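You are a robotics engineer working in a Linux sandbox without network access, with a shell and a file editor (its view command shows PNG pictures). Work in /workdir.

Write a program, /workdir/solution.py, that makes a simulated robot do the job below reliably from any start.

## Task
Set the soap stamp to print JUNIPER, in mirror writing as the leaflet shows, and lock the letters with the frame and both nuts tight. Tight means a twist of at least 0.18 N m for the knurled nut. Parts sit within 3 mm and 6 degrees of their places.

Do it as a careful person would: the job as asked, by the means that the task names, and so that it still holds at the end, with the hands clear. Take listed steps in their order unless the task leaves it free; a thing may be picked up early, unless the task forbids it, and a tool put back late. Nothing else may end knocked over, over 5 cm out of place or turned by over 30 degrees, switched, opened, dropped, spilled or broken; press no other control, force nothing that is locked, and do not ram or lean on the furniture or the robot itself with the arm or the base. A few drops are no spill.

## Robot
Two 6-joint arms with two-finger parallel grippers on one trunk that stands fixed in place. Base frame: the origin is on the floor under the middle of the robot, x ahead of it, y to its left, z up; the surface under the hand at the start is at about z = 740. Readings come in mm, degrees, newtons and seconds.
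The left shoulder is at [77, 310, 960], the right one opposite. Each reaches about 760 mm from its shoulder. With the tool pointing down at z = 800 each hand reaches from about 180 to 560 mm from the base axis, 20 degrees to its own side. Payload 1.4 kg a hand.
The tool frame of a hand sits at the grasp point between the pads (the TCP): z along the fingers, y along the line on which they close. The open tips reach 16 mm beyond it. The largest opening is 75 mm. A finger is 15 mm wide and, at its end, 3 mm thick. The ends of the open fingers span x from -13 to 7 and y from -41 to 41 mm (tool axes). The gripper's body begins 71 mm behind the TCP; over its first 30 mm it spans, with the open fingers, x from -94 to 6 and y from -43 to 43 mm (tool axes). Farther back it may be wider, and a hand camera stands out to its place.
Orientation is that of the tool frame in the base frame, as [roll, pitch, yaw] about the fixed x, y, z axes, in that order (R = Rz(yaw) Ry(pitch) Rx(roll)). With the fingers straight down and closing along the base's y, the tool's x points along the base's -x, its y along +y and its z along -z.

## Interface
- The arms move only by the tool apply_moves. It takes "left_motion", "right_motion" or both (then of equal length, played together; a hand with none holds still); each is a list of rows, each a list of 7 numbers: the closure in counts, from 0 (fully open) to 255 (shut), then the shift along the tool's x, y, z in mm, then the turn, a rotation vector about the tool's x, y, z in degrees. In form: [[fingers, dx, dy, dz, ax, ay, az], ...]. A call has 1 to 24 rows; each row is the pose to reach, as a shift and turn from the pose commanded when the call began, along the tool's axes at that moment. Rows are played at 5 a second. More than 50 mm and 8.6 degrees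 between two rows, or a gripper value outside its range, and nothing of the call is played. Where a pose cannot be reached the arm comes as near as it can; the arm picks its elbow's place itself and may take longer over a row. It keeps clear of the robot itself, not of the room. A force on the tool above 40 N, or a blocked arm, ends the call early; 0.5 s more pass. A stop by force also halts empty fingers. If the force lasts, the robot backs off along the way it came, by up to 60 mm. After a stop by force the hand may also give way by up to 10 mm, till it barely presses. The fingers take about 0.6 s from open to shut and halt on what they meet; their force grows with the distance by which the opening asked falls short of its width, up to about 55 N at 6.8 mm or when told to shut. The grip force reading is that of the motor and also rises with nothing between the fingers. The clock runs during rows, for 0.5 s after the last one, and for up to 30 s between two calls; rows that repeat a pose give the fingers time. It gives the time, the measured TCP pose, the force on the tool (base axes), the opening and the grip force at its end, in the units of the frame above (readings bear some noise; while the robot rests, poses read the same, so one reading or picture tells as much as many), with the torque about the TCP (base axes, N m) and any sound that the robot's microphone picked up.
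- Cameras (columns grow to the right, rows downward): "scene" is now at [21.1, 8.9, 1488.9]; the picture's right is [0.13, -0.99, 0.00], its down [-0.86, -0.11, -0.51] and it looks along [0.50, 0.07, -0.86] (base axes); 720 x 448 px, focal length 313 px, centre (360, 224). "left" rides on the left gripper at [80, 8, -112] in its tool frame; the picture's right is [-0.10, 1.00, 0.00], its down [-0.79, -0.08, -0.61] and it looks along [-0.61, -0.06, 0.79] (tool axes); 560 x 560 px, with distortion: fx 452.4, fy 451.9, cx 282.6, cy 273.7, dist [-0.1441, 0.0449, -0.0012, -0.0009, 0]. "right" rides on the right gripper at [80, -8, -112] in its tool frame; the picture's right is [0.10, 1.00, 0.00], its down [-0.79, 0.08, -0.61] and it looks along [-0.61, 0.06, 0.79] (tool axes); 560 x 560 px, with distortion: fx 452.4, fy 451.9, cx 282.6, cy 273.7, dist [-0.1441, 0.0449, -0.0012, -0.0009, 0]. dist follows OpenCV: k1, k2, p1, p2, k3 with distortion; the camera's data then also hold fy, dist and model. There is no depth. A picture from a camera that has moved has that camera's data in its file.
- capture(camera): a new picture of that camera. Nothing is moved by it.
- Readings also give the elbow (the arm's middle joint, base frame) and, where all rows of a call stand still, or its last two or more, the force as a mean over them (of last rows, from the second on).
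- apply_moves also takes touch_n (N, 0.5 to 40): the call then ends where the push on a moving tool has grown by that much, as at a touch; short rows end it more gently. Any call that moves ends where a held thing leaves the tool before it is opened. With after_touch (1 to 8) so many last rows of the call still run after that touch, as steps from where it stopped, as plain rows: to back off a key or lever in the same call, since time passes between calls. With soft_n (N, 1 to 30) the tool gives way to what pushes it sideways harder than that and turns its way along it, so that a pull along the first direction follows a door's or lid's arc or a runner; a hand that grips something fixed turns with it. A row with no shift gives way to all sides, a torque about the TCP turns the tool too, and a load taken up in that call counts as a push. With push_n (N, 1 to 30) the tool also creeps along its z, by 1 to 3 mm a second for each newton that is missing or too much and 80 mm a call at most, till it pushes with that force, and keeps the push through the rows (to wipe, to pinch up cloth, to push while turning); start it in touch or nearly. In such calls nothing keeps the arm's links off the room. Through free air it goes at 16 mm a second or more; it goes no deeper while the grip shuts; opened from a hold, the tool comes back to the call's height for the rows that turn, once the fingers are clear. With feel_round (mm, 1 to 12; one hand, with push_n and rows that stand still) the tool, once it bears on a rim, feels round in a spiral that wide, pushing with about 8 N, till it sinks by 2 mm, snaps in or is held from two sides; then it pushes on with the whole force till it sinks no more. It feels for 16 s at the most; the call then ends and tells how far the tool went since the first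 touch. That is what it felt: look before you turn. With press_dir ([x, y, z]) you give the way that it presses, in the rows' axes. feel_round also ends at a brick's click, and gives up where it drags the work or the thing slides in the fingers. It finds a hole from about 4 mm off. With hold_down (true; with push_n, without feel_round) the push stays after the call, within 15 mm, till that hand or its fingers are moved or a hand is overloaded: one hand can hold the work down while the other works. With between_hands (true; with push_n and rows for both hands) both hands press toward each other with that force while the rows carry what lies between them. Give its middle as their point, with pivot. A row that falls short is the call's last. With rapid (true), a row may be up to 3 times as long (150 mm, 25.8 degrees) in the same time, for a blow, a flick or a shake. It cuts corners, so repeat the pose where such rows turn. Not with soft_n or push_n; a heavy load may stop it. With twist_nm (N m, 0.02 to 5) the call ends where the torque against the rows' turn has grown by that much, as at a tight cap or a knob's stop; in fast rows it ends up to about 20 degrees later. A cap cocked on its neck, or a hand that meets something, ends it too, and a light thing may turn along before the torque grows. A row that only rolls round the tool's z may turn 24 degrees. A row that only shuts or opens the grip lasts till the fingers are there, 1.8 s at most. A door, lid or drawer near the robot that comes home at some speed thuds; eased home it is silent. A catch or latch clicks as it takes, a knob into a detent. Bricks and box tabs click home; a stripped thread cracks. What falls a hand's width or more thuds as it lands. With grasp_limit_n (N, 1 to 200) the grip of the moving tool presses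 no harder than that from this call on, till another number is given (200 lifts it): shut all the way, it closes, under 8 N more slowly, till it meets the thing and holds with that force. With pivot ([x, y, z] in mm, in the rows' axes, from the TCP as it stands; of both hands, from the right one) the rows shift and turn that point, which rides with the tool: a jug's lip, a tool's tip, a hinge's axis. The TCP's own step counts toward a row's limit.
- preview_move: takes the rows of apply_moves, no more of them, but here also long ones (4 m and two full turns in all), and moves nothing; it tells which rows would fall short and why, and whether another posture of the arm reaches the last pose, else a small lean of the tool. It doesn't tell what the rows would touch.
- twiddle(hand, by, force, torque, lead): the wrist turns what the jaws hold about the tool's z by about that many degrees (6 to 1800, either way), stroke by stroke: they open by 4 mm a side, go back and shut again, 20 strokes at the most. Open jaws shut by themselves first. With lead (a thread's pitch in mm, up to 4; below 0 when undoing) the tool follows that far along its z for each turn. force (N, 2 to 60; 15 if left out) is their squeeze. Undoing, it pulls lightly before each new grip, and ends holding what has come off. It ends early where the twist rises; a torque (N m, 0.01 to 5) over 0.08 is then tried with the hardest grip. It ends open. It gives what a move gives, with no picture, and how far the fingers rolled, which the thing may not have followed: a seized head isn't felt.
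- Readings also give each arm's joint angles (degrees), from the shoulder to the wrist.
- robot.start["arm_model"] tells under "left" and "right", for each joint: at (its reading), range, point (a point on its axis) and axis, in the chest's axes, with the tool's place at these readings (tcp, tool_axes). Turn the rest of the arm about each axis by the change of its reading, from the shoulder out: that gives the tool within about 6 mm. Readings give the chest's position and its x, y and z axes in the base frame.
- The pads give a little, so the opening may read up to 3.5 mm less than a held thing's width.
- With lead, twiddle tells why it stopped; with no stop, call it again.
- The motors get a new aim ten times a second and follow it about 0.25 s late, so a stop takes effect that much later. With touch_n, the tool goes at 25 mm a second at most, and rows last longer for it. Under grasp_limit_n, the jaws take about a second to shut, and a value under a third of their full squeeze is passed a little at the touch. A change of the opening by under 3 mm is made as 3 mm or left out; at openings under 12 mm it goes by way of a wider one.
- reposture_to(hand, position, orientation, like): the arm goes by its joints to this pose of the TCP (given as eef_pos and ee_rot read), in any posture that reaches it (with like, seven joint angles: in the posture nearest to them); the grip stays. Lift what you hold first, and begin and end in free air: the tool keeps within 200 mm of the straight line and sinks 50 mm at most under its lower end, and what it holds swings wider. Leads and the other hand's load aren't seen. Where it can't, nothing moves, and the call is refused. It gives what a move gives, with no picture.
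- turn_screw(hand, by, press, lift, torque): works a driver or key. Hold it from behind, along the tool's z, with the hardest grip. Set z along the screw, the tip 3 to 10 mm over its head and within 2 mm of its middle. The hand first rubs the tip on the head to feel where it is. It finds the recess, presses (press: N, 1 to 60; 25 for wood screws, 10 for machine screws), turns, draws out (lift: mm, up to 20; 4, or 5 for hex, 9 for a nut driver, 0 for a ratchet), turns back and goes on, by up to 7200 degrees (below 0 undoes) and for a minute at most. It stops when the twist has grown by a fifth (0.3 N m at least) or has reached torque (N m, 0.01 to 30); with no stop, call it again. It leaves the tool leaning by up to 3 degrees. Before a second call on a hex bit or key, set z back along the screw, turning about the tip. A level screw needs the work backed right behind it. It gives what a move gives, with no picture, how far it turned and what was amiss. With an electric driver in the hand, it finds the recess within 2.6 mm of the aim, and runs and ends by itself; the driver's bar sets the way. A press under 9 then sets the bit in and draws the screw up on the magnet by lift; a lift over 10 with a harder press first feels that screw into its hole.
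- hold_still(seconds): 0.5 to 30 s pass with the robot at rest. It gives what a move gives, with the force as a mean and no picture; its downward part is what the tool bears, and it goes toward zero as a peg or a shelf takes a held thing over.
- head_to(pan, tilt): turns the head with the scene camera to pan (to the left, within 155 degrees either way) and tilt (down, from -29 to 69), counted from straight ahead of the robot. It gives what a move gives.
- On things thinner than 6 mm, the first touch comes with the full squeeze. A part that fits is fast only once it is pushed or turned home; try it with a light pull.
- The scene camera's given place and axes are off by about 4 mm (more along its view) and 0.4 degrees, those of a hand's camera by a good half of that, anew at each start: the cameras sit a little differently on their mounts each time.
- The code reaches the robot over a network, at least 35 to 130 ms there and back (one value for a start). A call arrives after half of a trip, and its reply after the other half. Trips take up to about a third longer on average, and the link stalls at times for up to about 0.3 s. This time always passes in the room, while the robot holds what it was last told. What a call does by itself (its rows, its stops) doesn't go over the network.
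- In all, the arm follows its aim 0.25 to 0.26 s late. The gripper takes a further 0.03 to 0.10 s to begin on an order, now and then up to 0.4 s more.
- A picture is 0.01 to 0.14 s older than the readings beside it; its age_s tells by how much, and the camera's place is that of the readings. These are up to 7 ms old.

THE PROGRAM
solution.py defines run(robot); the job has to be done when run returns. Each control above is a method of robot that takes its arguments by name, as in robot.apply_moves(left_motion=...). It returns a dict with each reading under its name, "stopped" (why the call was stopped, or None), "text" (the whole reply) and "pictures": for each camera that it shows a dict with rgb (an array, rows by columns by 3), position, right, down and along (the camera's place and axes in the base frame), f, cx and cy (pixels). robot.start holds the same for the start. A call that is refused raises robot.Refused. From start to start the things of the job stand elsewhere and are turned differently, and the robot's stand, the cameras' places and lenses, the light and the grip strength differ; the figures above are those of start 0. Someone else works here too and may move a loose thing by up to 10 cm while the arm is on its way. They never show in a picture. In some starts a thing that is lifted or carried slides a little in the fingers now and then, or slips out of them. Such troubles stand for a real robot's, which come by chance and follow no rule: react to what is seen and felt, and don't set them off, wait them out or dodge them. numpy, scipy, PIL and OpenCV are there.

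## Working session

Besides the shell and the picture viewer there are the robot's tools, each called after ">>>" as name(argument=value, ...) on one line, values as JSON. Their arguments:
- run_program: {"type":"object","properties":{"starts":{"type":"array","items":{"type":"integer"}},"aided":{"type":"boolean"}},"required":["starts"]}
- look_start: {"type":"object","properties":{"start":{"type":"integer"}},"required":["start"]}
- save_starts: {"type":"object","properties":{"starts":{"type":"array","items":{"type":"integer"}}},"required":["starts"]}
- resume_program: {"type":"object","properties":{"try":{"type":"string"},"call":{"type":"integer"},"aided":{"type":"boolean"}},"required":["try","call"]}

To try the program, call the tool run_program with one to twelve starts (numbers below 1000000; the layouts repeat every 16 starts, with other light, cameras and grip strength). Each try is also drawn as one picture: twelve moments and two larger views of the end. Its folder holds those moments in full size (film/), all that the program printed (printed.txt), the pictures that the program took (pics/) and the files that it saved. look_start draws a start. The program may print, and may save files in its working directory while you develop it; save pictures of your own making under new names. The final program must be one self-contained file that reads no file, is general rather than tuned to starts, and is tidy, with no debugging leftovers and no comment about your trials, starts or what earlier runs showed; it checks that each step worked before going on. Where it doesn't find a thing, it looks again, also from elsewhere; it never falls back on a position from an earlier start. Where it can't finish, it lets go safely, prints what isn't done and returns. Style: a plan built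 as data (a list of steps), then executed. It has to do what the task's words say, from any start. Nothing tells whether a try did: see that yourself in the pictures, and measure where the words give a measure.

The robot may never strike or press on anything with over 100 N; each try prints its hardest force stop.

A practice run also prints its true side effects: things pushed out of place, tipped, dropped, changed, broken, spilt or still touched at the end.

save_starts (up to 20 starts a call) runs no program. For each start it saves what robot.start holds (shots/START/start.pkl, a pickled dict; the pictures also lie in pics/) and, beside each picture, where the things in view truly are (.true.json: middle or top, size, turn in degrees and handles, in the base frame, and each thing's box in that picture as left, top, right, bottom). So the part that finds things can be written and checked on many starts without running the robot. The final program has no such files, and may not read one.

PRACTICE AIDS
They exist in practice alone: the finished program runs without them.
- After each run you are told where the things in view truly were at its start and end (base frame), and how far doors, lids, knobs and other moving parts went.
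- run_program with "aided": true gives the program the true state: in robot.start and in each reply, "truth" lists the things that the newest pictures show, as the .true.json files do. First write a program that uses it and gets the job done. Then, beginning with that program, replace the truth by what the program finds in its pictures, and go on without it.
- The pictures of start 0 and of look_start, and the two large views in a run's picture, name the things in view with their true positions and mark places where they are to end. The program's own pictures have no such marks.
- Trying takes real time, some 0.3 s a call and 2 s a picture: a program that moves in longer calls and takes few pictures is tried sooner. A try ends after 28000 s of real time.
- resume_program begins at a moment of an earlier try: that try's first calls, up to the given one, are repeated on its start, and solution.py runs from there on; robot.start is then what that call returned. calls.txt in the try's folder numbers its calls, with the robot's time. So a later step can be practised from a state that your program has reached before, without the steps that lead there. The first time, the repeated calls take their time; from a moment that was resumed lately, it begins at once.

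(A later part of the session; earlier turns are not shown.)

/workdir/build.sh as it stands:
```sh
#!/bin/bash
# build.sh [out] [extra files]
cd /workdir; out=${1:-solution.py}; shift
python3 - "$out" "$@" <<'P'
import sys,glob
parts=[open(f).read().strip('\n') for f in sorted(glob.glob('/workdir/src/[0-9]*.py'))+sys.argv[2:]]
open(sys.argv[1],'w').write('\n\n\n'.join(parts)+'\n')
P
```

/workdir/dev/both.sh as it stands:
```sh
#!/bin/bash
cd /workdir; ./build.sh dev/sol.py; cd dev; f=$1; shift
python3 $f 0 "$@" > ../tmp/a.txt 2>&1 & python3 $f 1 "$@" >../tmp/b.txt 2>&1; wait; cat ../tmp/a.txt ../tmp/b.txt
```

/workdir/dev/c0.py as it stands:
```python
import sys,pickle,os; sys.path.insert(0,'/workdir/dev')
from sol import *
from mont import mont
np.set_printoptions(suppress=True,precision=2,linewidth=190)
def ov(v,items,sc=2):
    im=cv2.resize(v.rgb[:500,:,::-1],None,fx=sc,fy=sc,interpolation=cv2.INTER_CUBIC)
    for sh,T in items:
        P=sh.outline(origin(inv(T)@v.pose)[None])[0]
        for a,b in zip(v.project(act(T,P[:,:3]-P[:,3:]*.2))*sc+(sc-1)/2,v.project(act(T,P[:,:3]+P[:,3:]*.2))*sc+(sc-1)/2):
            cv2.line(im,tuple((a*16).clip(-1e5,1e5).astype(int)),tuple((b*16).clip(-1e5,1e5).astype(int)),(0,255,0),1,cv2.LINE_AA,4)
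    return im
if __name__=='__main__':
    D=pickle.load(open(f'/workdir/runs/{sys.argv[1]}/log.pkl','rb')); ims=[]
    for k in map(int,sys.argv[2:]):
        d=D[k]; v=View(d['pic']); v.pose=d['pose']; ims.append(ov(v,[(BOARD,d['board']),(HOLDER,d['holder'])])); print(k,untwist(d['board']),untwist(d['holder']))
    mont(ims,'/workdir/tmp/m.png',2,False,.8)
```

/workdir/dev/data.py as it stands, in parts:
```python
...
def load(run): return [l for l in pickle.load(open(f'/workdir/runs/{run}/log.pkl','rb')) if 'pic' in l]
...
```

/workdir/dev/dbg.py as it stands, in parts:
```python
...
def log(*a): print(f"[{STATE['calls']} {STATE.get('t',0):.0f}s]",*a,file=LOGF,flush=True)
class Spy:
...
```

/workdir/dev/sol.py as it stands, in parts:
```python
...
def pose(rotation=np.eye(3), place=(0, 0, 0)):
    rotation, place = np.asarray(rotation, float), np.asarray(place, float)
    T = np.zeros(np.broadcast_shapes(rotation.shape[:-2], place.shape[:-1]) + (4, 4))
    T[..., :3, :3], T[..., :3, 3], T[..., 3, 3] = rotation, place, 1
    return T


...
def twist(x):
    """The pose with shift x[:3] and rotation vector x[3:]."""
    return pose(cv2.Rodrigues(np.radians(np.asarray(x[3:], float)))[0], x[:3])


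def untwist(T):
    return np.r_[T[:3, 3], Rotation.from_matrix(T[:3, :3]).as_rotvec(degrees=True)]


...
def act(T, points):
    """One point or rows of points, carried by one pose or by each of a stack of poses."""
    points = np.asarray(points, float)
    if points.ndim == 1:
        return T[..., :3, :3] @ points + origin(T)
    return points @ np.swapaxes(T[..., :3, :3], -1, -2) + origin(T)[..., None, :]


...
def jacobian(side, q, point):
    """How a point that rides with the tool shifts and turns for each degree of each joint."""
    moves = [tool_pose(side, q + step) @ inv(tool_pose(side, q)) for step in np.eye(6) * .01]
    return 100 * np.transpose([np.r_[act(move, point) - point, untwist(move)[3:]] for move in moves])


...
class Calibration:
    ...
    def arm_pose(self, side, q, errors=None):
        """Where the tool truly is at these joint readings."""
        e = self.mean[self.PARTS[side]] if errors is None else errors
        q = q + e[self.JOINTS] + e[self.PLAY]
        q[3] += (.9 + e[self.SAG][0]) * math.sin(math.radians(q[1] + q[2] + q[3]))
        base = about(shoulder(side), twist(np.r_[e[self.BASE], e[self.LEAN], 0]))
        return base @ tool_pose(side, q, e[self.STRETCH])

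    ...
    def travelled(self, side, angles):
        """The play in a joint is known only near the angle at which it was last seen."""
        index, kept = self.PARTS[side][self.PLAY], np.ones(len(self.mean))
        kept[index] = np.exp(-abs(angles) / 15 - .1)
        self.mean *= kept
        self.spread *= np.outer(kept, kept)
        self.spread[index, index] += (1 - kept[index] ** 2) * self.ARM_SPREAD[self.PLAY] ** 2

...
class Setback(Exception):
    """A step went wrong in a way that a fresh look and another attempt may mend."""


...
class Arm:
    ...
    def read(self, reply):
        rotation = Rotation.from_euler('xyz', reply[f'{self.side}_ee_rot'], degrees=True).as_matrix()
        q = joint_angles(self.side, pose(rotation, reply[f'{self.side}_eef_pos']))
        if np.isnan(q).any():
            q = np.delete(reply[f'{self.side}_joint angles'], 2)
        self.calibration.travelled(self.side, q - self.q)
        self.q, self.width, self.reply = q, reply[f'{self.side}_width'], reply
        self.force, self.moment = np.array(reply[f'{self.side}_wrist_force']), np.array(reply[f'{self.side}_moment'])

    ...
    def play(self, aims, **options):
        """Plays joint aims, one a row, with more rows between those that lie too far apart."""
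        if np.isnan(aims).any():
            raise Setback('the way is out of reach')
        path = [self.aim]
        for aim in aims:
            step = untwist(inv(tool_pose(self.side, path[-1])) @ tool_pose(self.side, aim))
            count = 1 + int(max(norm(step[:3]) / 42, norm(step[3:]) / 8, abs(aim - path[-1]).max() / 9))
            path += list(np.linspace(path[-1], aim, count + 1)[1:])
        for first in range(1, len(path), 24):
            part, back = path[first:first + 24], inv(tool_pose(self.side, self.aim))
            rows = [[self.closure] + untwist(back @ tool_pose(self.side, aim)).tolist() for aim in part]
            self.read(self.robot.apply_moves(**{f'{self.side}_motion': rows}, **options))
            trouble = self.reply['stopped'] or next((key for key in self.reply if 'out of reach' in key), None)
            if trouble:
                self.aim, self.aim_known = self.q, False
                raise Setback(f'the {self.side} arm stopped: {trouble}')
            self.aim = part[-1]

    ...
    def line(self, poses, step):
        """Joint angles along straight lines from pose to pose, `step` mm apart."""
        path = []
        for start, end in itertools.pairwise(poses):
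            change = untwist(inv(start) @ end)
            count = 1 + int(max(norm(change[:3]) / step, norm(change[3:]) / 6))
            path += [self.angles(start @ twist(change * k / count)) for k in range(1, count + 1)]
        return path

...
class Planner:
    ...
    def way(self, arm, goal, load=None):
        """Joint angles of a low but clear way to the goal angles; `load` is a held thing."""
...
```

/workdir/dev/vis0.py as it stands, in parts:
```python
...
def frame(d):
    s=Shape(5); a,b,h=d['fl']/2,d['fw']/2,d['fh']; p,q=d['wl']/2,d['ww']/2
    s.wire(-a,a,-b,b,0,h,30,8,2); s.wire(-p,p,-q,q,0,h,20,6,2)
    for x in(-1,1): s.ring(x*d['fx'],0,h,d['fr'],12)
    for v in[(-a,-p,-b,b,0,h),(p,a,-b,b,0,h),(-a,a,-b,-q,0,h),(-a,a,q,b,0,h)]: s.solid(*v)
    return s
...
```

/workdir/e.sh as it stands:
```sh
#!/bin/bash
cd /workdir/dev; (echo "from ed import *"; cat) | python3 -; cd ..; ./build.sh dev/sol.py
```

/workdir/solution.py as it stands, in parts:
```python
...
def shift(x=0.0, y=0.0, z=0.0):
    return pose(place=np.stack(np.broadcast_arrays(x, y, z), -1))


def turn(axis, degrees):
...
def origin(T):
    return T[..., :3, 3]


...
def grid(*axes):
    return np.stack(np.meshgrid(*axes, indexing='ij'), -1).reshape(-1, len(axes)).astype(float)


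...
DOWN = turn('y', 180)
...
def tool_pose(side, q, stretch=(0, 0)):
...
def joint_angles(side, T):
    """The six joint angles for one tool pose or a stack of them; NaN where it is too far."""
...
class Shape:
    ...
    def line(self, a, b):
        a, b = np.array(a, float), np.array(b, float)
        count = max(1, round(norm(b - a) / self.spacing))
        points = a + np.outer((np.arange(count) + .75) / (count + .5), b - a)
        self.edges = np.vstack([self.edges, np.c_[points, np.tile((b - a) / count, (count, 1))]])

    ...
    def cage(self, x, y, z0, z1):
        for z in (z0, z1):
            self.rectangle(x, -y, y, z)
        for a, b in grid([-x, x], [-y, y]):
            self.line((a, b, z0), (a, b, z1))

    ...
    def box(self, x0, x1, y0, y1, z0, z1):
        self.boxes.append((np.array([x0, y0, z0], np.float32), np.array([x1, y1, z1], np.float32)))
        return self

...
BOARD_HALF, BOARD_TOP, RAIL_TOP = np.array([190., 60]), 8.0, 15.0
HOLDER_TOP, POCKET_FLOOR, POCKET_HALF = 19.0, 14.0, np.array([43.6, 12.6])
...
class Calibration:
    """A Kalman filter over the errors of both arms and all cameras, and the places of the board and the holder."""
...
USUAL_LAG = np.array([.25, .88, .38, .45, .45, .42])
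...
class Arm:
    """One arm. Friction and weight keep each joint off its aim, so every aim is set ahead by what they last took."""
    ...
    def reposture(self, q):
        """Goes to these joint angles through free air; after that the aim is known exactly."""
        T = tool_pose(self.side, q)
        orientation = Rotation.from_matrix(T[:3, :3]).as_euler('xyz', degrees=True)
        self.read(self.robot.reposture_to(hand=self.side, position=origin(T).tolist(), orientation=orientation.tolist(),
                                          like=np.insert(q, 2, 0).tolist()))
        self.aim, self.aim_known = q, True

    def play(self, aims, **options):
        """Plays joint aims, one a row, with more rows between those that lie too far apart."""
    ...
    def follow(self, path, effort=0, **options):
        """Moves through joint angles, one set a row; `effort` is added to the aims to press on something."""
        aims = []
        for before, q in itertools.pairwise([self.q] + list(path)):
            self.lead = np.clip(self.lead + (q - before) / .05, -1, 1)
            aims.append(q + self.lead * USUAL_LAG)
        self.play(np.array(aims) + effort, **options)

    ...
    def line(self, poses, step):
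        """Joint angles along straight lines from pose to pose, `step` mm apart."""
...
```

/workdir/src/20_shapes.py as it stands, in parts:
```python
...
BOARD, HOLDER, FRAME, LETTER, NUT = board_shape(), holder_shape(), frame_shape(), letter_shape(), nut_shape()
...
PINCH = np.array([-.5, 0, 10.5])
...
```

View /workdir/tmp/m.png

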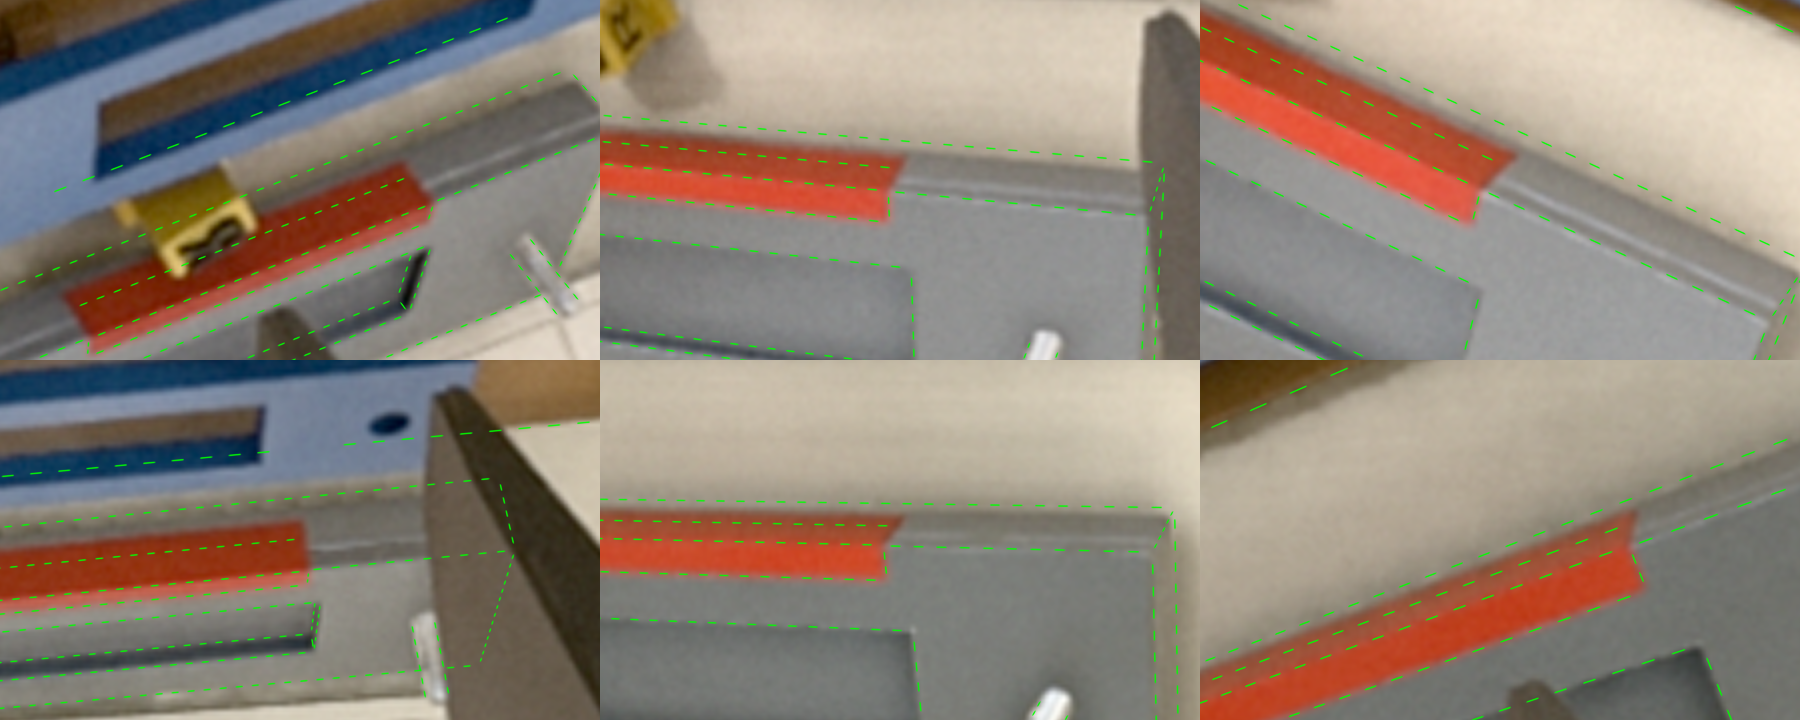

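```bash
cd /workdir && ./e.sh <<'E'
rep("shape.cage(85, 28.1, 0, HOLDER_TOP)","shape.cage(85, 28, 3.5, HOLDER_TOP - .2)")
rep("shape.line((-40, -28.4, 11), (40, -28.4, 11))","""for a, b in itertools.pairwise([(-40, HOLDER_TOP), (-40, 6), (40, 6), (40, HOLDER_TOP)]):
        shape.line((a[0], -28.4, a[1]), (b[0], -28.4, b[1]))""")
rep("[-28.4], [11])","[-28.4], [6])")
rep("shape.box(-x, x, -y, y, 0, BOARD_TOP).cage(x, y, 0, BOARD_TOP)","shape.box(-x, x, -y, y, 0, BOARD_TOP).cage(x, y - .15, .6, BOARD_TOP - .3)")
rep("grid(np.linspace(-x, x, 9), [-y, y], [0, BOARD_TOP]))]","grid(np.linspace(-x, x, 9), [.15 - y, y - .15], [.6, BOARD_TOP - .3]))]")
E
dev/both.sh c4.py | grep -v '^[0-9]'; cd dev; sed -i 's/for fs,es in \[.*\]:/for fs,es in [(np.full(NF,.2),1e-4),(np.full(NF,.2),.6)]:/' c5.py; python3 c5.py; python3 -c "
from c0 import *
for r in (6,8):
  D=pickle.load(open(f'/workdir/runs/015_start{r}/log.pkl','rb')); L=np.array([d['lead'] for d in D]); A=np.array([d['aim']-d['q'] for d in D])
  for j in range(6): print(j,[ (A[L[:,j]*s>.9,j].mean().round(2).item(),A[L[:,j]*s>.9,j].std().round(2).item()) for s in(1,-1)])
"
cat > x5.py <<'E'
def run(robot):
    n=int(os.getcwd().split('start')[1]); robot=Spy(robot); C=Calibration(); a=Arm(robot,'left',C); rng=np.random.default_rng(n)
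    T=shift(480,60,860)@turn('z',-80)@DOWN; q0=joint_angles('left',T); a.reposture(q0); D=[]
    for name,amps in [('fast',np.linspace(2.2,.4,12)*(-1)**np.arange(12)),('slow',np.repeat(np.linspace(1.7,.6,10)*(-1)**np.arange(10),2)),('fastlong',np.linspace(2.4,.6,24)*(-1)**np.arange(24)),('glide',None)]:
        E=[]
        for k in range(8):
            q=joint_angles('left',shift(*rng.uniform(-5,5,3))@T)
            if amps is None: a.follow(np.linspace(a.q,q,7)[1:])
            else: a.play([q+m*USUAL_LAG for m in amps])
            E.append(np.r_[a.q-q,origin(tool_pose('left',a.q)-tool_pose('left',q))])
        log(name,'mean',np.mean(E,0),'sd',np.std(E,0))
E
cd ..; ./build.sh solution.py dev/dbg.py dev/x5.py
```

```text
[ 0.84 -0.35  0.36  0.09  2.42  1.98  2.82 -0.53 -0.69  0.11  0.08 -0.04  0.47  0.53  0.81  0.97 -2.44 -0.17 -0.04 -0.09 -0.16 -0.16 -0.18]
[0.25 0.41 0.36 0.32 0.18 0.28 1.45 1.73 2.37 0.19 0.24 0.1  0.86 0.87 0.54 0.72 1.01 0.08 0.14 0.16 0.39 0.46 0.19]
[0.14 0.1  0.07 0.1  0.07 0.09] [0.13 0.15 0.2  0.22 0.2  0.18]
[ 0.32 -0.06 -0.09 -0.12  0.93  5.7  -1.25  2.98 -2.05  0.17 -0.22 -0.    0.11 -0.4  -2.83 -1.69 -1.3   0.1  -0.03  0.05  0.05  0.05  0.09]
[0.23 0.36 0.38 0.35 0.18 0.26 1.51 1.43 2.38 0.2  0.21 0.1  0.79 0.86 0.54 0.74 1.01 0.08 0.14 0.16 0.32 0.45 0.16]
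[0.15 0.06 0.05 0.05 0.07 0.07] [0.13 0.15 0.21 0.2  0.19 0.18]
nll 3518.2 play [0.028, 0.018, 0.007, 0.06, 0.02, 0.037]
   {'lead1': '-0.15±0.00', 'lead2': '-0.05±0.01', 'lead3': '-0.02±0.01', 'lead4': '-0.07±0.01', 'lead5': '-0.05±0.01', 'lead6': '-0.03±0.01', 'g2': '0.09±0.06', 'sg4': '0.03±0.02', 'sg5': '0.05±0.02', 'f3': '0.37±0.16'}
   [ 0.81 -0.18 -0.12 -0.    2.34  1.91  2.08 -0.05  1.25 -0.03 -0.12 -0.13 -0.68 -0.    0.73  1.51 -1.97 -0.03  0.05 -0.02 -0.08 -0.12 -0.18]
   [ 0.29 -0.59 -0.25  0.12  0.89  5.65 -1.16  2.44 -3.37  0.17 -0.4  -0.    0.11  0.08 -2.64 -1.72 -1.62  0.13 -0.11 -0.02  0.09  0.05  0.07]
nll 2935.8 play [0.025, 0.007, 0.007, 0.059, 0.035, 0.013]
   {'lead1': '-0.15±0.00', 'lead2': '-0.05±0.00', 'lead3': '-0.02±0.01', 'lead4': '-0.06±0.01', 'lead5': '-0.05±0.01', 'lead6': '-0.03±0.01', 'sg4': '0.03±0.02', 'sg5': '0.05±0.02', 'f3': '0.34±0.16'}
   [ 0.77 -0.07 -0.18 -0.03  2.33  1.89  1.28 -0.23  0.23 -0.06 -0.31 -0.11 -0.8  -0.01  0.62  1.56 -1.53  0.03  0.08  0.01 -0.1  -0.07 -0.17]
   [ 0.27 -0.55 -0.24  0.06  0.88  5.59 -0.95  1.88 -3.26  0.21 -0.41 -0.02 -0.2  -0.34 -2.61 -1.78 -1.55  0.11 -0.11 -0.02  0.07  0.06  0.03]
(0, 1, -190.0, 7.7) [0.1  0.13] 50 w 0.91 rms 0.30
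(1, 0, -28.4, 6.0) [0.05 0.11] 948 w 0.89 rms 0.34
(1, 0, -28.4, 19.4) [-0.06 -0.2 ] 1109 w 0.96 rms 0.15
(1, 0, -28.0, 3.5) [ 0.26 -1.18] 872 w 0.65 rms 0.54
(1, 0, -28.0, 18.8) [-0.03 -0.19] 851 w 0.63 rms 0.52
(1, 0, -22.0, 19.4) [-0.09 -0.05] 1211 w 0.98 rms 0.15
(1, 0, -12.6, 14.0) [-0.03  1.97] 85 w 0.56 rms 0.50
(1, 0, -12.6, 19.0) [ 0.06 -0.09] 1132 w 0.84 rms 0.22
(1, 0, 12.6, 14.0) [ 0.22 -0.34] 754 w 0.80 rms 0.33
(1, 0, 12.6, 19.0) [-0.22 -0.42] 909 w 0.80 rms 0.25
(1, 0, 28.0, 3.5) [-0.18  0.19] 116 w 0.93 rms 0.31
(1, 0, 28.0, 18.8) [ 0.14 -0.11] 1342 w 0.82 rms 0.26
(1, 1, -85.0, 3.5) [ 0.03 -0.3 ] 88 w 0.44 rms 0.55
(1, 1, -85.0, 18.8) [0.1  0.29] 498 w 0.75 rms 0.35
(1, 1, -43.6, 14.0) [ 0.11 -0.13] 111 w 0.78 rms 0.47
(1, 1, -43.6, 19.0) [ 0.27 -0.01] 309 w 0.84 rms 0.34
(1, 1, -40.0, 19.4) [0.01 0.02] 105 w 0.95 rms 0.23
(1, 1, 40.0, 19.4) [0.05 0.18] 105 w 0.93 rms 0.22
(1, 1, 43.6, 14.0) [-0.14  0.14] 159 w 0.77 rms 0.51
(1, 1, 43.6, 19.0) [-0.08 -0.21] 315 w 0.91 rms 0.24
(1, 1, 85.0, 18.8) [-0.01  0.22] 516 w 0.75 rms 0.38
(1, 2, -85.0, -28.0) [0.14 0.11] 139 w 0.68 rms 0.38
(1, 2, -85.0, 28.0) [ 0.19 -0.38] 48 w 0.71 rms 0.24
(1, 2, -68.0, 0.0) [ 0.04 -0.12] 379 w 0.60 rms 0.77
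(1, 2, -40.0, -28.4) [-0.06  0.23] 109 w 0.79 rms 0.23
(1, 2, 40.0, -28.4) [0.05 0.18] 123 w 0.85 rms 0.29
(1, 2, 68.0, 0.0) [-0.1  -0.05] 410 w 0.62 rms 0.76
(1, 2, 85.0, -28.0) [-0.09  0.15] 178 w 0.82 rms 0.21
0 [(0.21, 0.14), (-0.17, 0.08)]
1 [(0.73, 0.17), (-1.01, 0.17)]
2 [(0.37, 0.27), (-0.47, 0.32)]
3 [(0.63, 0.26), (-0.55, 0.25)]
4 [(0.59, 0.14), (-0.5, 0.1)]
5 [(0.44, 0.14), (-0.35, 0.12)]
0 [(0.21, 0.09), (-0.23, 0.11)]
1 [(0.77, 0.22), (-1.04, 0.22)]
2 [(0.29, 0.43), (-0.57, 0.28)]
3 [(0.52, 0.27), (-0.56, 0.21)]
4 [(0.46, 0.18), (-0.54, 0.15)]
5 [(0.36, 0.12), (-0.34, 0.17)]
```

>>> run_program(starts=[6,8], aided=true)

```text
start 6: the program crashed; ended at 18 s after 6 calls; force stops 0; side effects: none; picture: runs/016_start6/film.png
truly, at the start (base frame, mm): type holder middle [528.0, 140.0, 760.0], turned -90.0 degrees; letter j type block middle [367.0, 267.0, 760.0], turned -180.0 degrees; letter u type block middle [337.0, 43.0, 752.0], turned 2.0 degrees; letter n type block middle [451.0, 328.0, 760.0], turned 103.0 degrees; letter i type block middle [337.0, 121.0, 752.0], turned 180.0 degrees; letter p type block middle [411.0, 343.0, 756.0], turned 162.0 degrees; letter e type block middle [383.0, -12.0, 760.0], turned 39.0 degrees; letter r type block middle [477.0, 123.0, 752.0], turned 21.0 degrees; locking frame middle [436.0, 140.0, 759.0], turned -90.0 degrees; knurled nut middle [451.0, 275.0, 758.0], turned -31.0 degrees; knurled nut middle [351.0, 180.0, 758.0], turned 55.0 degrees; letter a type block middle [369.0, 222.0, 760.0], turned -90.0 degrees; letter l type block middle [369.0, 99.0, 760.0], turned -90.0 degrees; type board middle [405.0, 140.0, 747.0], turned -90.0 degrees; face cloth middle [461.0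, 490.0, 760.0], its own corners [[548.0, 525.0, 772.0], [472.0, 450.0, 742.0], [536.0, 447.0, 747.0], [345.0, 587.0, 750.0]], 28% lying open; gift tray middle [515.0, -220.0, 754.0], turned -90.0 degrees
truly, at the end (base frame, mm): type holder middle [528.0, 140.0, 760.0], turned -90.0 degrees; letter j type block middle [367.0, 267.0, 760.0], turned -180.0 degrees; letter u type block middle [337.0, 43.0, 752.0], turned 2.0 degrees; letter n type block middle [451.0, 328.0, 760.0], turned 103.0 degrees; letter i type block middle [337.0, 121.0, 752.0], turned 180.0 degrees; letter p type block middle [411.0, 343.0, 756.0], turned 162.0 degrees; letter e type block middle [383.0, -12.0, 760.0], turned 39.0 degrees; letter r type block middle [477.0, 123.0, 752.0], turned 21.0 degrees; locking frame middle [436.0, 140.0, 759.0], turned -90.0 degrees; knurled nut middle [451.0, 275.0, 758.0], turned -31.0 degrees; knurled nut middle [351.0, 180.0, 758.0], turned 55.0 degrees; letter l type block middle [369.0, 99.0, 760.0], turned -90.0 degrees; type board middle [405.0, 140.0, 747.0], turned -90.0 degrees; leaflet middle [678.0, 140.0, 873.0], turned -90.0 degrees; letter a type block middle [369.0, 222.0, 760.0], turned -90.0 degrees; gift tray middle [515.0, -220.0, 754.0], turned -90.0 degrees
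Traceback (most recent call last):
  File "solution.py", line 1557, in run
    else: a.play([q+m*USUAL_LAG for m in amps])
          ~~~~~~^^^^^^^^^^^^^^^^^^^^^^^^^^^^^^^
  File "solution.py", line 1136, in play
    raise Setback('the way is out of reach')
<run_path>.Setback: the way is out of reach

start 8: the program crashed; ended at 54 s after 15 calls; force stops 0; side effects: none; picture: runs/016_start8/film.png
truly, at the start (base frame, mm): type holder middle [463.0, 41.0, 760.0], turned -88.0 degrees; letter j type block middle [280.0, 226.0, 746.0], turned -60.0 degrees; letter u type block middle [345.0, -99.0, 760.0], turned -175.0 degrees; letter n type block middle [382.0, 241.0, 752.0], turned 124.0 degrees; letter i type block middle [302.0, -105.0, 760.0], turned 84.0 degrees; letter p type block middle [316.0, 133.0, 760.0], turned -103.0 degrees; letter e type block middle [322.0, 55.0, 760.0], turned 119.0 degrees; letter r type block middle [428.0, 220.0, 752.0], turned 54.0 degrees; locking frame middle [374.0, 21.0, 759.0], turned -89.0 degrees; knurled nut middle [369.0, 161.0, 758.0], turned 91.0 degrees; knurled nut middle [387.0, -119.0, 758.0], turned 87.0 degrees; letter a type block middle [306.0, 102.0, 760.0], turned -89.0 degrees; type board middle [343.0, 20.0, 747.0], turned -89.0 degrees; letter l type block middle [308.0, -21.0, 760.0], turned -89.0 degrees; face cloth middle [411.0, 390.0, 760.0], its own corners [[498.0, 425.0, 772.0], [422.0, 350.0, 742.0], [486.0, 347.0, 747.0], [295.0, 487.0, 750.0]], 28% lying open; gift tray middle [465.0, -320.0, 754.0], turned -90.0 degrees
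truly, at the end (base frame, mm): type holder middle [463.0, 41.0, 760.0], turned -88.0 degrees; letter j type block middle [280.0, 226.0, 746.0], turned -60.0 degrees; letter u type block middle [345.0, -99.0, 760.0], turned -175.0 degrees; letter n type block middle [382.0, 241.0, 752.0], turned 124.0 degrees; letter i type block middle [302.0, -105.0, 760.0], turned 84.0 degrees; letter p type block middle [316.0, 133.0, 760.0], turned -103.0 degrees; letter e type block middle [322.0, 55.0, 760.0], turned 119.0 degrees; letter r type block middle [428.0, 220.0, 752.0], turned 54.0 degrees; locking frame middle [374.0, 21.0, 759.0], turned -89.0 degrees; knurled nut middle [369.0, 161.0, 758.0], turned 91.0 degrees; knurled nut middle [387.0, -119.0, 758.0], turned 87.0 degrees; leaflet middle [628.0, 28.0, 873.0], turned -91.0 degrees; type board middle [343.0, 20.0, 747.0], turned -89.0 degrees; letter a type block middle [306.0, 102.0, 760.0], turned -89.0 degrees; letter l type block middle [308.0, -21.0, 760.0], turned -89.0 degrees; slatted soap dish middle [562.0, 343.0, 749.0], turned -90.0 degrees
Traceback (most recent call last):
  File "solution.py", line 1557, in run
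    else: a.play([q+m*USUAL_LAG for m in amps])
          ~~~~~~^^^^^^^^^^^^^^^^^^^^^^^^^^^^^^^
  File "solution.py", line 1136, in play
    raise Setback('the way is out of reach')
<run_path>.Setback: the way is out of reach
```

```bash
cd /workdir && cat runs/016*/log.txt
```

```text
[9 26s] fast mean [-0.1   1.01 -2.3   1.12 -0.   -0.05  1.59 -0.06  1.18] sd [0.06 0.78 1.95 1.04 0.06 0.07 1.09 0.96 3.21]
```

```bash
cd /workdir && ./e.sh <<'E'
rep("shape.box(-x, x, -y, y, 0, BOARD_TOP).cage(x, y - .15, .6, BOARD_TOP - .3)","shape.box(-x, x, -y, y, 0, BOARD_TOP).cage(x, y, .6, BOARD_TOP)")
rep("[.15 - y, y - .15], [.6, BOARD_TOP - .3]","[-y, y], [.6, BOARD_TOP]")
rep("np.array([190., 60]), 8.0, 15.0","np.array([190, 59.9]), 7.8, 15.0")
rep("85, 28, 3.5, HOLDER_TOP - .2","85, 28, 2.5, HOLDER_TOP - .1")
E
sed -i 's/shift(480,60,860)/shift(440,110,830)/' dev/x5.py; ./build.sh solution.py dev/dbg.py dev/x5.py
```

```text
(no output)
```

>>> run_program(starts=[6], aided=true)

```text
start 6: the program ran to its end; ended at 129 s after 41 calls; force stops 0; side effects: none; picture: runs/017_start6/film.png
truly, at the start (base frame, mm): type holder middle [528.0, 140.0, 760.0], turned -90.0 degrees; letter j type block middle [367.0, 267.0, 760.0], turned -180.0 degrees; letter u type block middle [337.0, 43.0, 752.0], turned 2.0 degrees; letter n type block middle [451.0, 328.0, 760.0], turned 103.0 degrees; letter i type block middle [337.0, 121.0, 752.0], turned 180.0 degrees; letter p type block middle [411.0, 343.0, 756.0], turned 162.0 degrees; letter e type block middle [383.0, -12.0, 760.0], turned 39.0 degrees; letter r type block middle [477.0, 123.0, 752.0], turned 21.0 degrees; locking frame middle [436.0, 140.0, 759.0], turned -90.0 degrees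; knurled nut middle [451.0, 275.0, 758.0], turned -31.0 degrees; knurled nut middle [351.0, 180.0, 758.0], turned 55.0 degrees; letter a type block middle [369.0, 222.0, 760.0], turned -90.0 degrees; letter l type block middle [369.0, 99.0, 760.0], turned -90.0 degrees; type board middle [405.0, 140.0, 747.0], turned -90.0 degrees; face cloth middle [461.0, 490.0, 760.0], its own corners [[548.0, 525.0, 772.0], [472.0, 450.0, 742.0], [536.0, 447.0, 747.0], [345.0, 587.0, 750.0]], 28% lying open; gift tray middle [515.0, -220.0, 754.0], turned -90.0 degrees
truly, at the end (base frame, mm): type holder middle [528.0, 140.0, 760.0], turned -90.0 degrees; letter j type block middle [367.0, 267.0, 760.0], turned -180.0 degrees; letter u type block middle [337.0, 43.0, 752.0], turned 2.0 degrees; letter n type block middle [451.0, 328.0, 760.0], turned 103.0 degrees; letter i type block middle [337.0, 121.0, 752.0], turned 180.0 degrees; letter p type block middle [411.0, 343.0, 756.0], turned 162.0 degrees; letter e type block middle [383.0, -12.0, 760.0], turned 39.0 degrees; letter r type block middle [477.0, 123.0, 752.0], turned 21.0 degrees; locking frame middle [436.0, 140.0, 759.0], turned -90.0 degrees; knurled nut middle [451.0, 275.0, 758.0], turned -31.0 degrees; knurled nut middle [351.0, 180.0, 758.0], turned 55.0 degrees; type board middle [405.0, 140.0, 747.0], turned -90.0 degrees; letter l type block middle [369.0, 99.0, 760.0], turned -90.0 degrees; letter a type block middle [369.0, 222.0, 760.0], turned -90.0 degrees; leaflet middle [678.0, 140.0, 873.0], turned -90.0 degrees; gift tray middle [515.0, -220.0, 754.0], turned -90.0 degrees
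```

```bash
cd /workdir && cat runs/017*/log.txt
```

```text
[9 26s] fast mean [-0.12  0.13 -0.02  0.03 -0.01 -0.02  0.12  0.93 -0.81] sd [0.11 0.18 0.19 0.22 0.06 0.08 1.01 0.77 1.11]
[17 63s] slow mean [-0.07  0.17 -0.13  0.13  0.   -0.05  0.1   0.63 -0.66] sd [0.05 0.14 0.33 0.2  0.09 0.1  1.34 0.92 1.02]
[33 115s] fastlong mean [-0.09  0.12 -0.05 -0.14 -0.04 -0.15  0.83  0.2  -0.76] sd [0.08 0.14 0.18 0.15 0.07 0.09 0.84 0.49 1.29]
[41 129s] glide mean [ 0.04  0.23 -0.02  0.02  0.01  0.04 -0.6   0.03 -1.56] sd [0.05 0.13 0.2  0.34 0.04 0.09 1.06 0.86 1.07]
```

```bash
cd /workdir && cat dev/t_plan.py && cat > src/60_motion.py <<'E'
# ------------------------------------------------------------------------------------------------------ motion

class Setback(Exception):
    """A step went wrong in a way that a fresh look and another attempt may mend."""


USUAL_LAG = np.array([.25, .88, .38, .45, .45, .42])
BACKLASH = np.array([.15, .05, .02, .07, .055, .03])
DROOP = np.array([0, .18, .03, 0, 0, 0])
STIFFNESS = np.radians([80, 80, 80, 10, 10, 10])
PARKED = np.array([-35., 5, 100, 70, 90, -20])
FULL_WIDTH, FULL_GRIP = 75.0, 200
WEIGHT = {LETTER: .4, NUT: .4, FRAME: .8}


class Arm:
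    """One soft arm. Friction and weight keep each joint off its aim, so every aim is set ahead by what they take.

    `q` holds the links' angles, `load` the held thing and `held` its pose in the tool's frame.
    """

    def __init__(self, robot, side, calibration):
        self.robot, self.side, self.calibration = robot, side, calibration
        self.motors, self.slack, self.closure = PARKED, np.zeros(6), 0.0
        self.load = self.held = self.aim = None
        self.read(robot.start)

    @property
    def q(self):
        return self.motors - self.slack * BACKLASH

    @property
    def tool(self):
        return self.calibration.arm_pose(self.side, self.q)

    def angles(self, T):
        return self.calibration.angles(self.side, T)

    def read(self, reply):
        rotation = Rotation.from_euler('xyz', reply[f'{self.side}_ee_rot'], degrees=True).as_matrix()
        motors = joint_angles(self.side, pose(rotation, reply[f'{self.side}_eef_pos']))
        if np.isnan(motors).any():
            motors = np.delete(reply[f'{self.side}_joint angles'], 2)
        self.calibration.travelled(self.side, motors - self.motors)
        self.slack = np.clip(self.slack + (motors - self.motors) / BACKLASH, -1, 1)
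        self.motors, self.width, self.moment = motors, reply[f'{self.side}_width'], reply[f'{self.side}_moment']
        self.update_load()

    def update_load(self):
        if self.load:
            self.load.pose = self.tool @ self.held

    def reposture(self, q):
        """Goes to these angles by the joints; after that the aim is known exactly."""
        T = tool_pose(self.side, q)
        orientation = Rotation.from_matrix(T[:3, :3]).as_euler('xyz', degrees=True)
        self.read(self.robot.reposture_to(hand=self.side, position=origin(T).tolist(), orientation=orientation.tolist(),
                                          like=np.insert(q, 2, 0).tolist()))
        self.aim = q

    def send(self, moves, **options):
        """One call with these shifts and turns; gives why it ended early, which leaves the aim unknown."""
        rows = [[self.closure] + list(map(float, move)) for move in moves]
        reply = self.robot.apply_moves(**{f'{self.side}_motion': rows}, **options)
        self.read(reply)
        stop = reply['stopped'] or next((key for key in reply if 'out of reach' in key), None)
        if stop or 'push_n' in options:
            self.aim = None
        return stop

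    def play(self, aims, **options):
        """Plays joint aims, one a row, with more rows between those that lie too far apart."""
        if np.isnan(aims).any():
            raise Setback('the way is out of reach')
        if self.aim is None:
            self.reposture(self.motors)
        path, pace = [self.aim], 2 if options.get('rapid') else 1
        for aim in aims:
            step = untwist(inv(tool_pose(self.side, path[-1])) @ tool_pose(self.side, aim))
            count = 1 + int(max(norm(step[:3]) / 42, norm(step[3:]) / 8.3, abs(aim - path[-1]).max() / 11) / pace)
            path += list(np.linspace(path[-1], aim, count + 1)[1:])
        for first in range(1, len(path), 24):
            part, back = path[first:first + 24], inv(tool_pose(self.side, self.aim))
            stop = self.send([untwist(back @ tool_pose(self.side, aim)) for aim in part], **options)
            if stop:
                raise Setback(f'the {self.side} arm stopped: {stop}')
            self.aim = part[-1]

    def effort(self, force=(0, 0, 0), torque=(0, 0, 0)):
        """How far the aims must lie beyond the joints to bear the load and exert this force (N) and torque (N m)."""
        force = np.add(force, (0, 0, WEIGHT[self.load.shape] if self.load else 0))
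        pinch = act(tool_pose(self.side, self.q), PINCH)
        return np.degrees(np.r_[force / 1000, np.radians(torque)] @ jacobian(self.side, self.q, pinch)) / STIFFNESS - DROOP

    def follow(self, path, force=(0, 0, 0), **options):
        """Moves through joint angles, one set a row, pressing with `force` on the way."""
        steps, leads = np.diff([self.q] + list(path), axis=0), [self.slack]
        for step in steps:
            leads.append(np.clip(leads[-1] + step / .05, -1, 1))
        self.play(path + np.array(leads[1:]) * (USUAL_LAG + BACKLASH) + self.effort(force), **options)
        self.slack = np.where(abs(steps).sum(0) > abs(steps.sum(0)) + .2, leads[-1], self.slack)
        self.update_load()

    def press(self, force=(0, 0, 0), torque=(0, 0, 0), rows=3):
        """Bears on what the tool touches; with no arguments it relaxes."""
        aim = self.motors + self.effort(force, torque)
        self.play(np.linspace(self.motors if self.aim is None else self.aim, aim, rows + 1)[1:])

    def line(self, poses, step):
        """Joint angles along straight lines from pose to pose, `step` mm apart."""
        path = []
        for start, end in itertools.pairwise(poses):
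            change = untwist(inv(start) @ end)
            count = 1 + int(max(norm(change[:3]), norm(change[3:])) / step)
            path += [self.angles(start @ twist(change * k / count)) for k in range(1, count + 1)]
        return path

    def glide(self, goal, step=2.5, force=(0, 0, 0)):
        self.follow(self.line([self.tool, goal], step), force)

    def carry(self, goal, step=2.5, force=(0, 0, 0)):
        """Takes the held thing straight to a pose."""
        self.glide(goal @ inv(self.held), step, force)

    def set_fingers(self, width, grip=FULL_GRIP):
        closure = float(np.clip(255 * (1 - width / FULL_WIDTH), 0, 255))
        if closure != self.closure:
            self.closure = closure
            self.send([np.zeros(6)], grasp_limit_n=grip)
E
```

```text
import os; os.environ['OPENBLAS_NUM_THREADS']='1'
from sol import *
import pickle,time,sys
np.set_printoptions(suppress=True,precision=1,linewidth=170)
L=pickle.load(open('../tmp/lay.pkl','rb'))
def world(k):
    d=L[k]; w=World(); P=lambda t:shift(*t['centre'][:2],740)@turn('z',t['yaw'])
    w.calibration.set_landmark(BOARD,P(d['type board'])); w.calibration.set_landmark(HOLDER,P(d['type holder'])); N={}
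    for n,t in d.items():
        sh=LETTER if 'letter' in n else NUT if 'nut' in n else FRAME if 'frame' in n else None
        if sh:
            T=shift(*t['centre'])@turn('z',t['yaw'])@turn('y' if t['tilt']==90 else 'x',t['tilt'])@shift(*-sh.middle)
            T=shift(z=t['foot_top_z'][0]-act(T,sh.corners())[:,2].min())@T
            N[n[7].upper() if sh is LETTER else n[-4:]]=th=Thing(sh,T); w.things.append(th)
    return w,N
if __name__=='__main__':
  for k in range(int(sys.argv[1]),16,2):
    w,N=world(k); p=Planner(w); out=[]; t0=time.time()
    for i,n in enumerate(list(WORD)+['rame','nut0','nut1']):
        th=N[n]
        if i<7: G=w.holder@shift((3-i)*12+1.5,0,14); goals=G@shift(z=1.5)@turn('x',[-7,7])
        elif i==7: G=w.holder@shift(z=19); goals=twins(FRAME,G@shift(z=4))
        else: G=w.holder@shift(68*(17-2*i),0,27); goals=twins(NUT,G@shift(z=14))
        s=n+':'
        try:
            for _ in range(6):
                m=p.first_move(th,goals); s+=m.side[0]+'%d'%(180-tilt_of(th.pose@m.grasp))
                if m.rest is None: s+='>%d'%(180-tilt_of(G@m.grasp)); break
                th.pose=m.rest; s+='>%d,'%(180-tilt_of(m.stopover))
        except Setback as e: s+='!!!'+str(e)[:8]
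        th.pose=G; out.append(s)
    print(k,' '.join(out),round(time.time()-t0))
```

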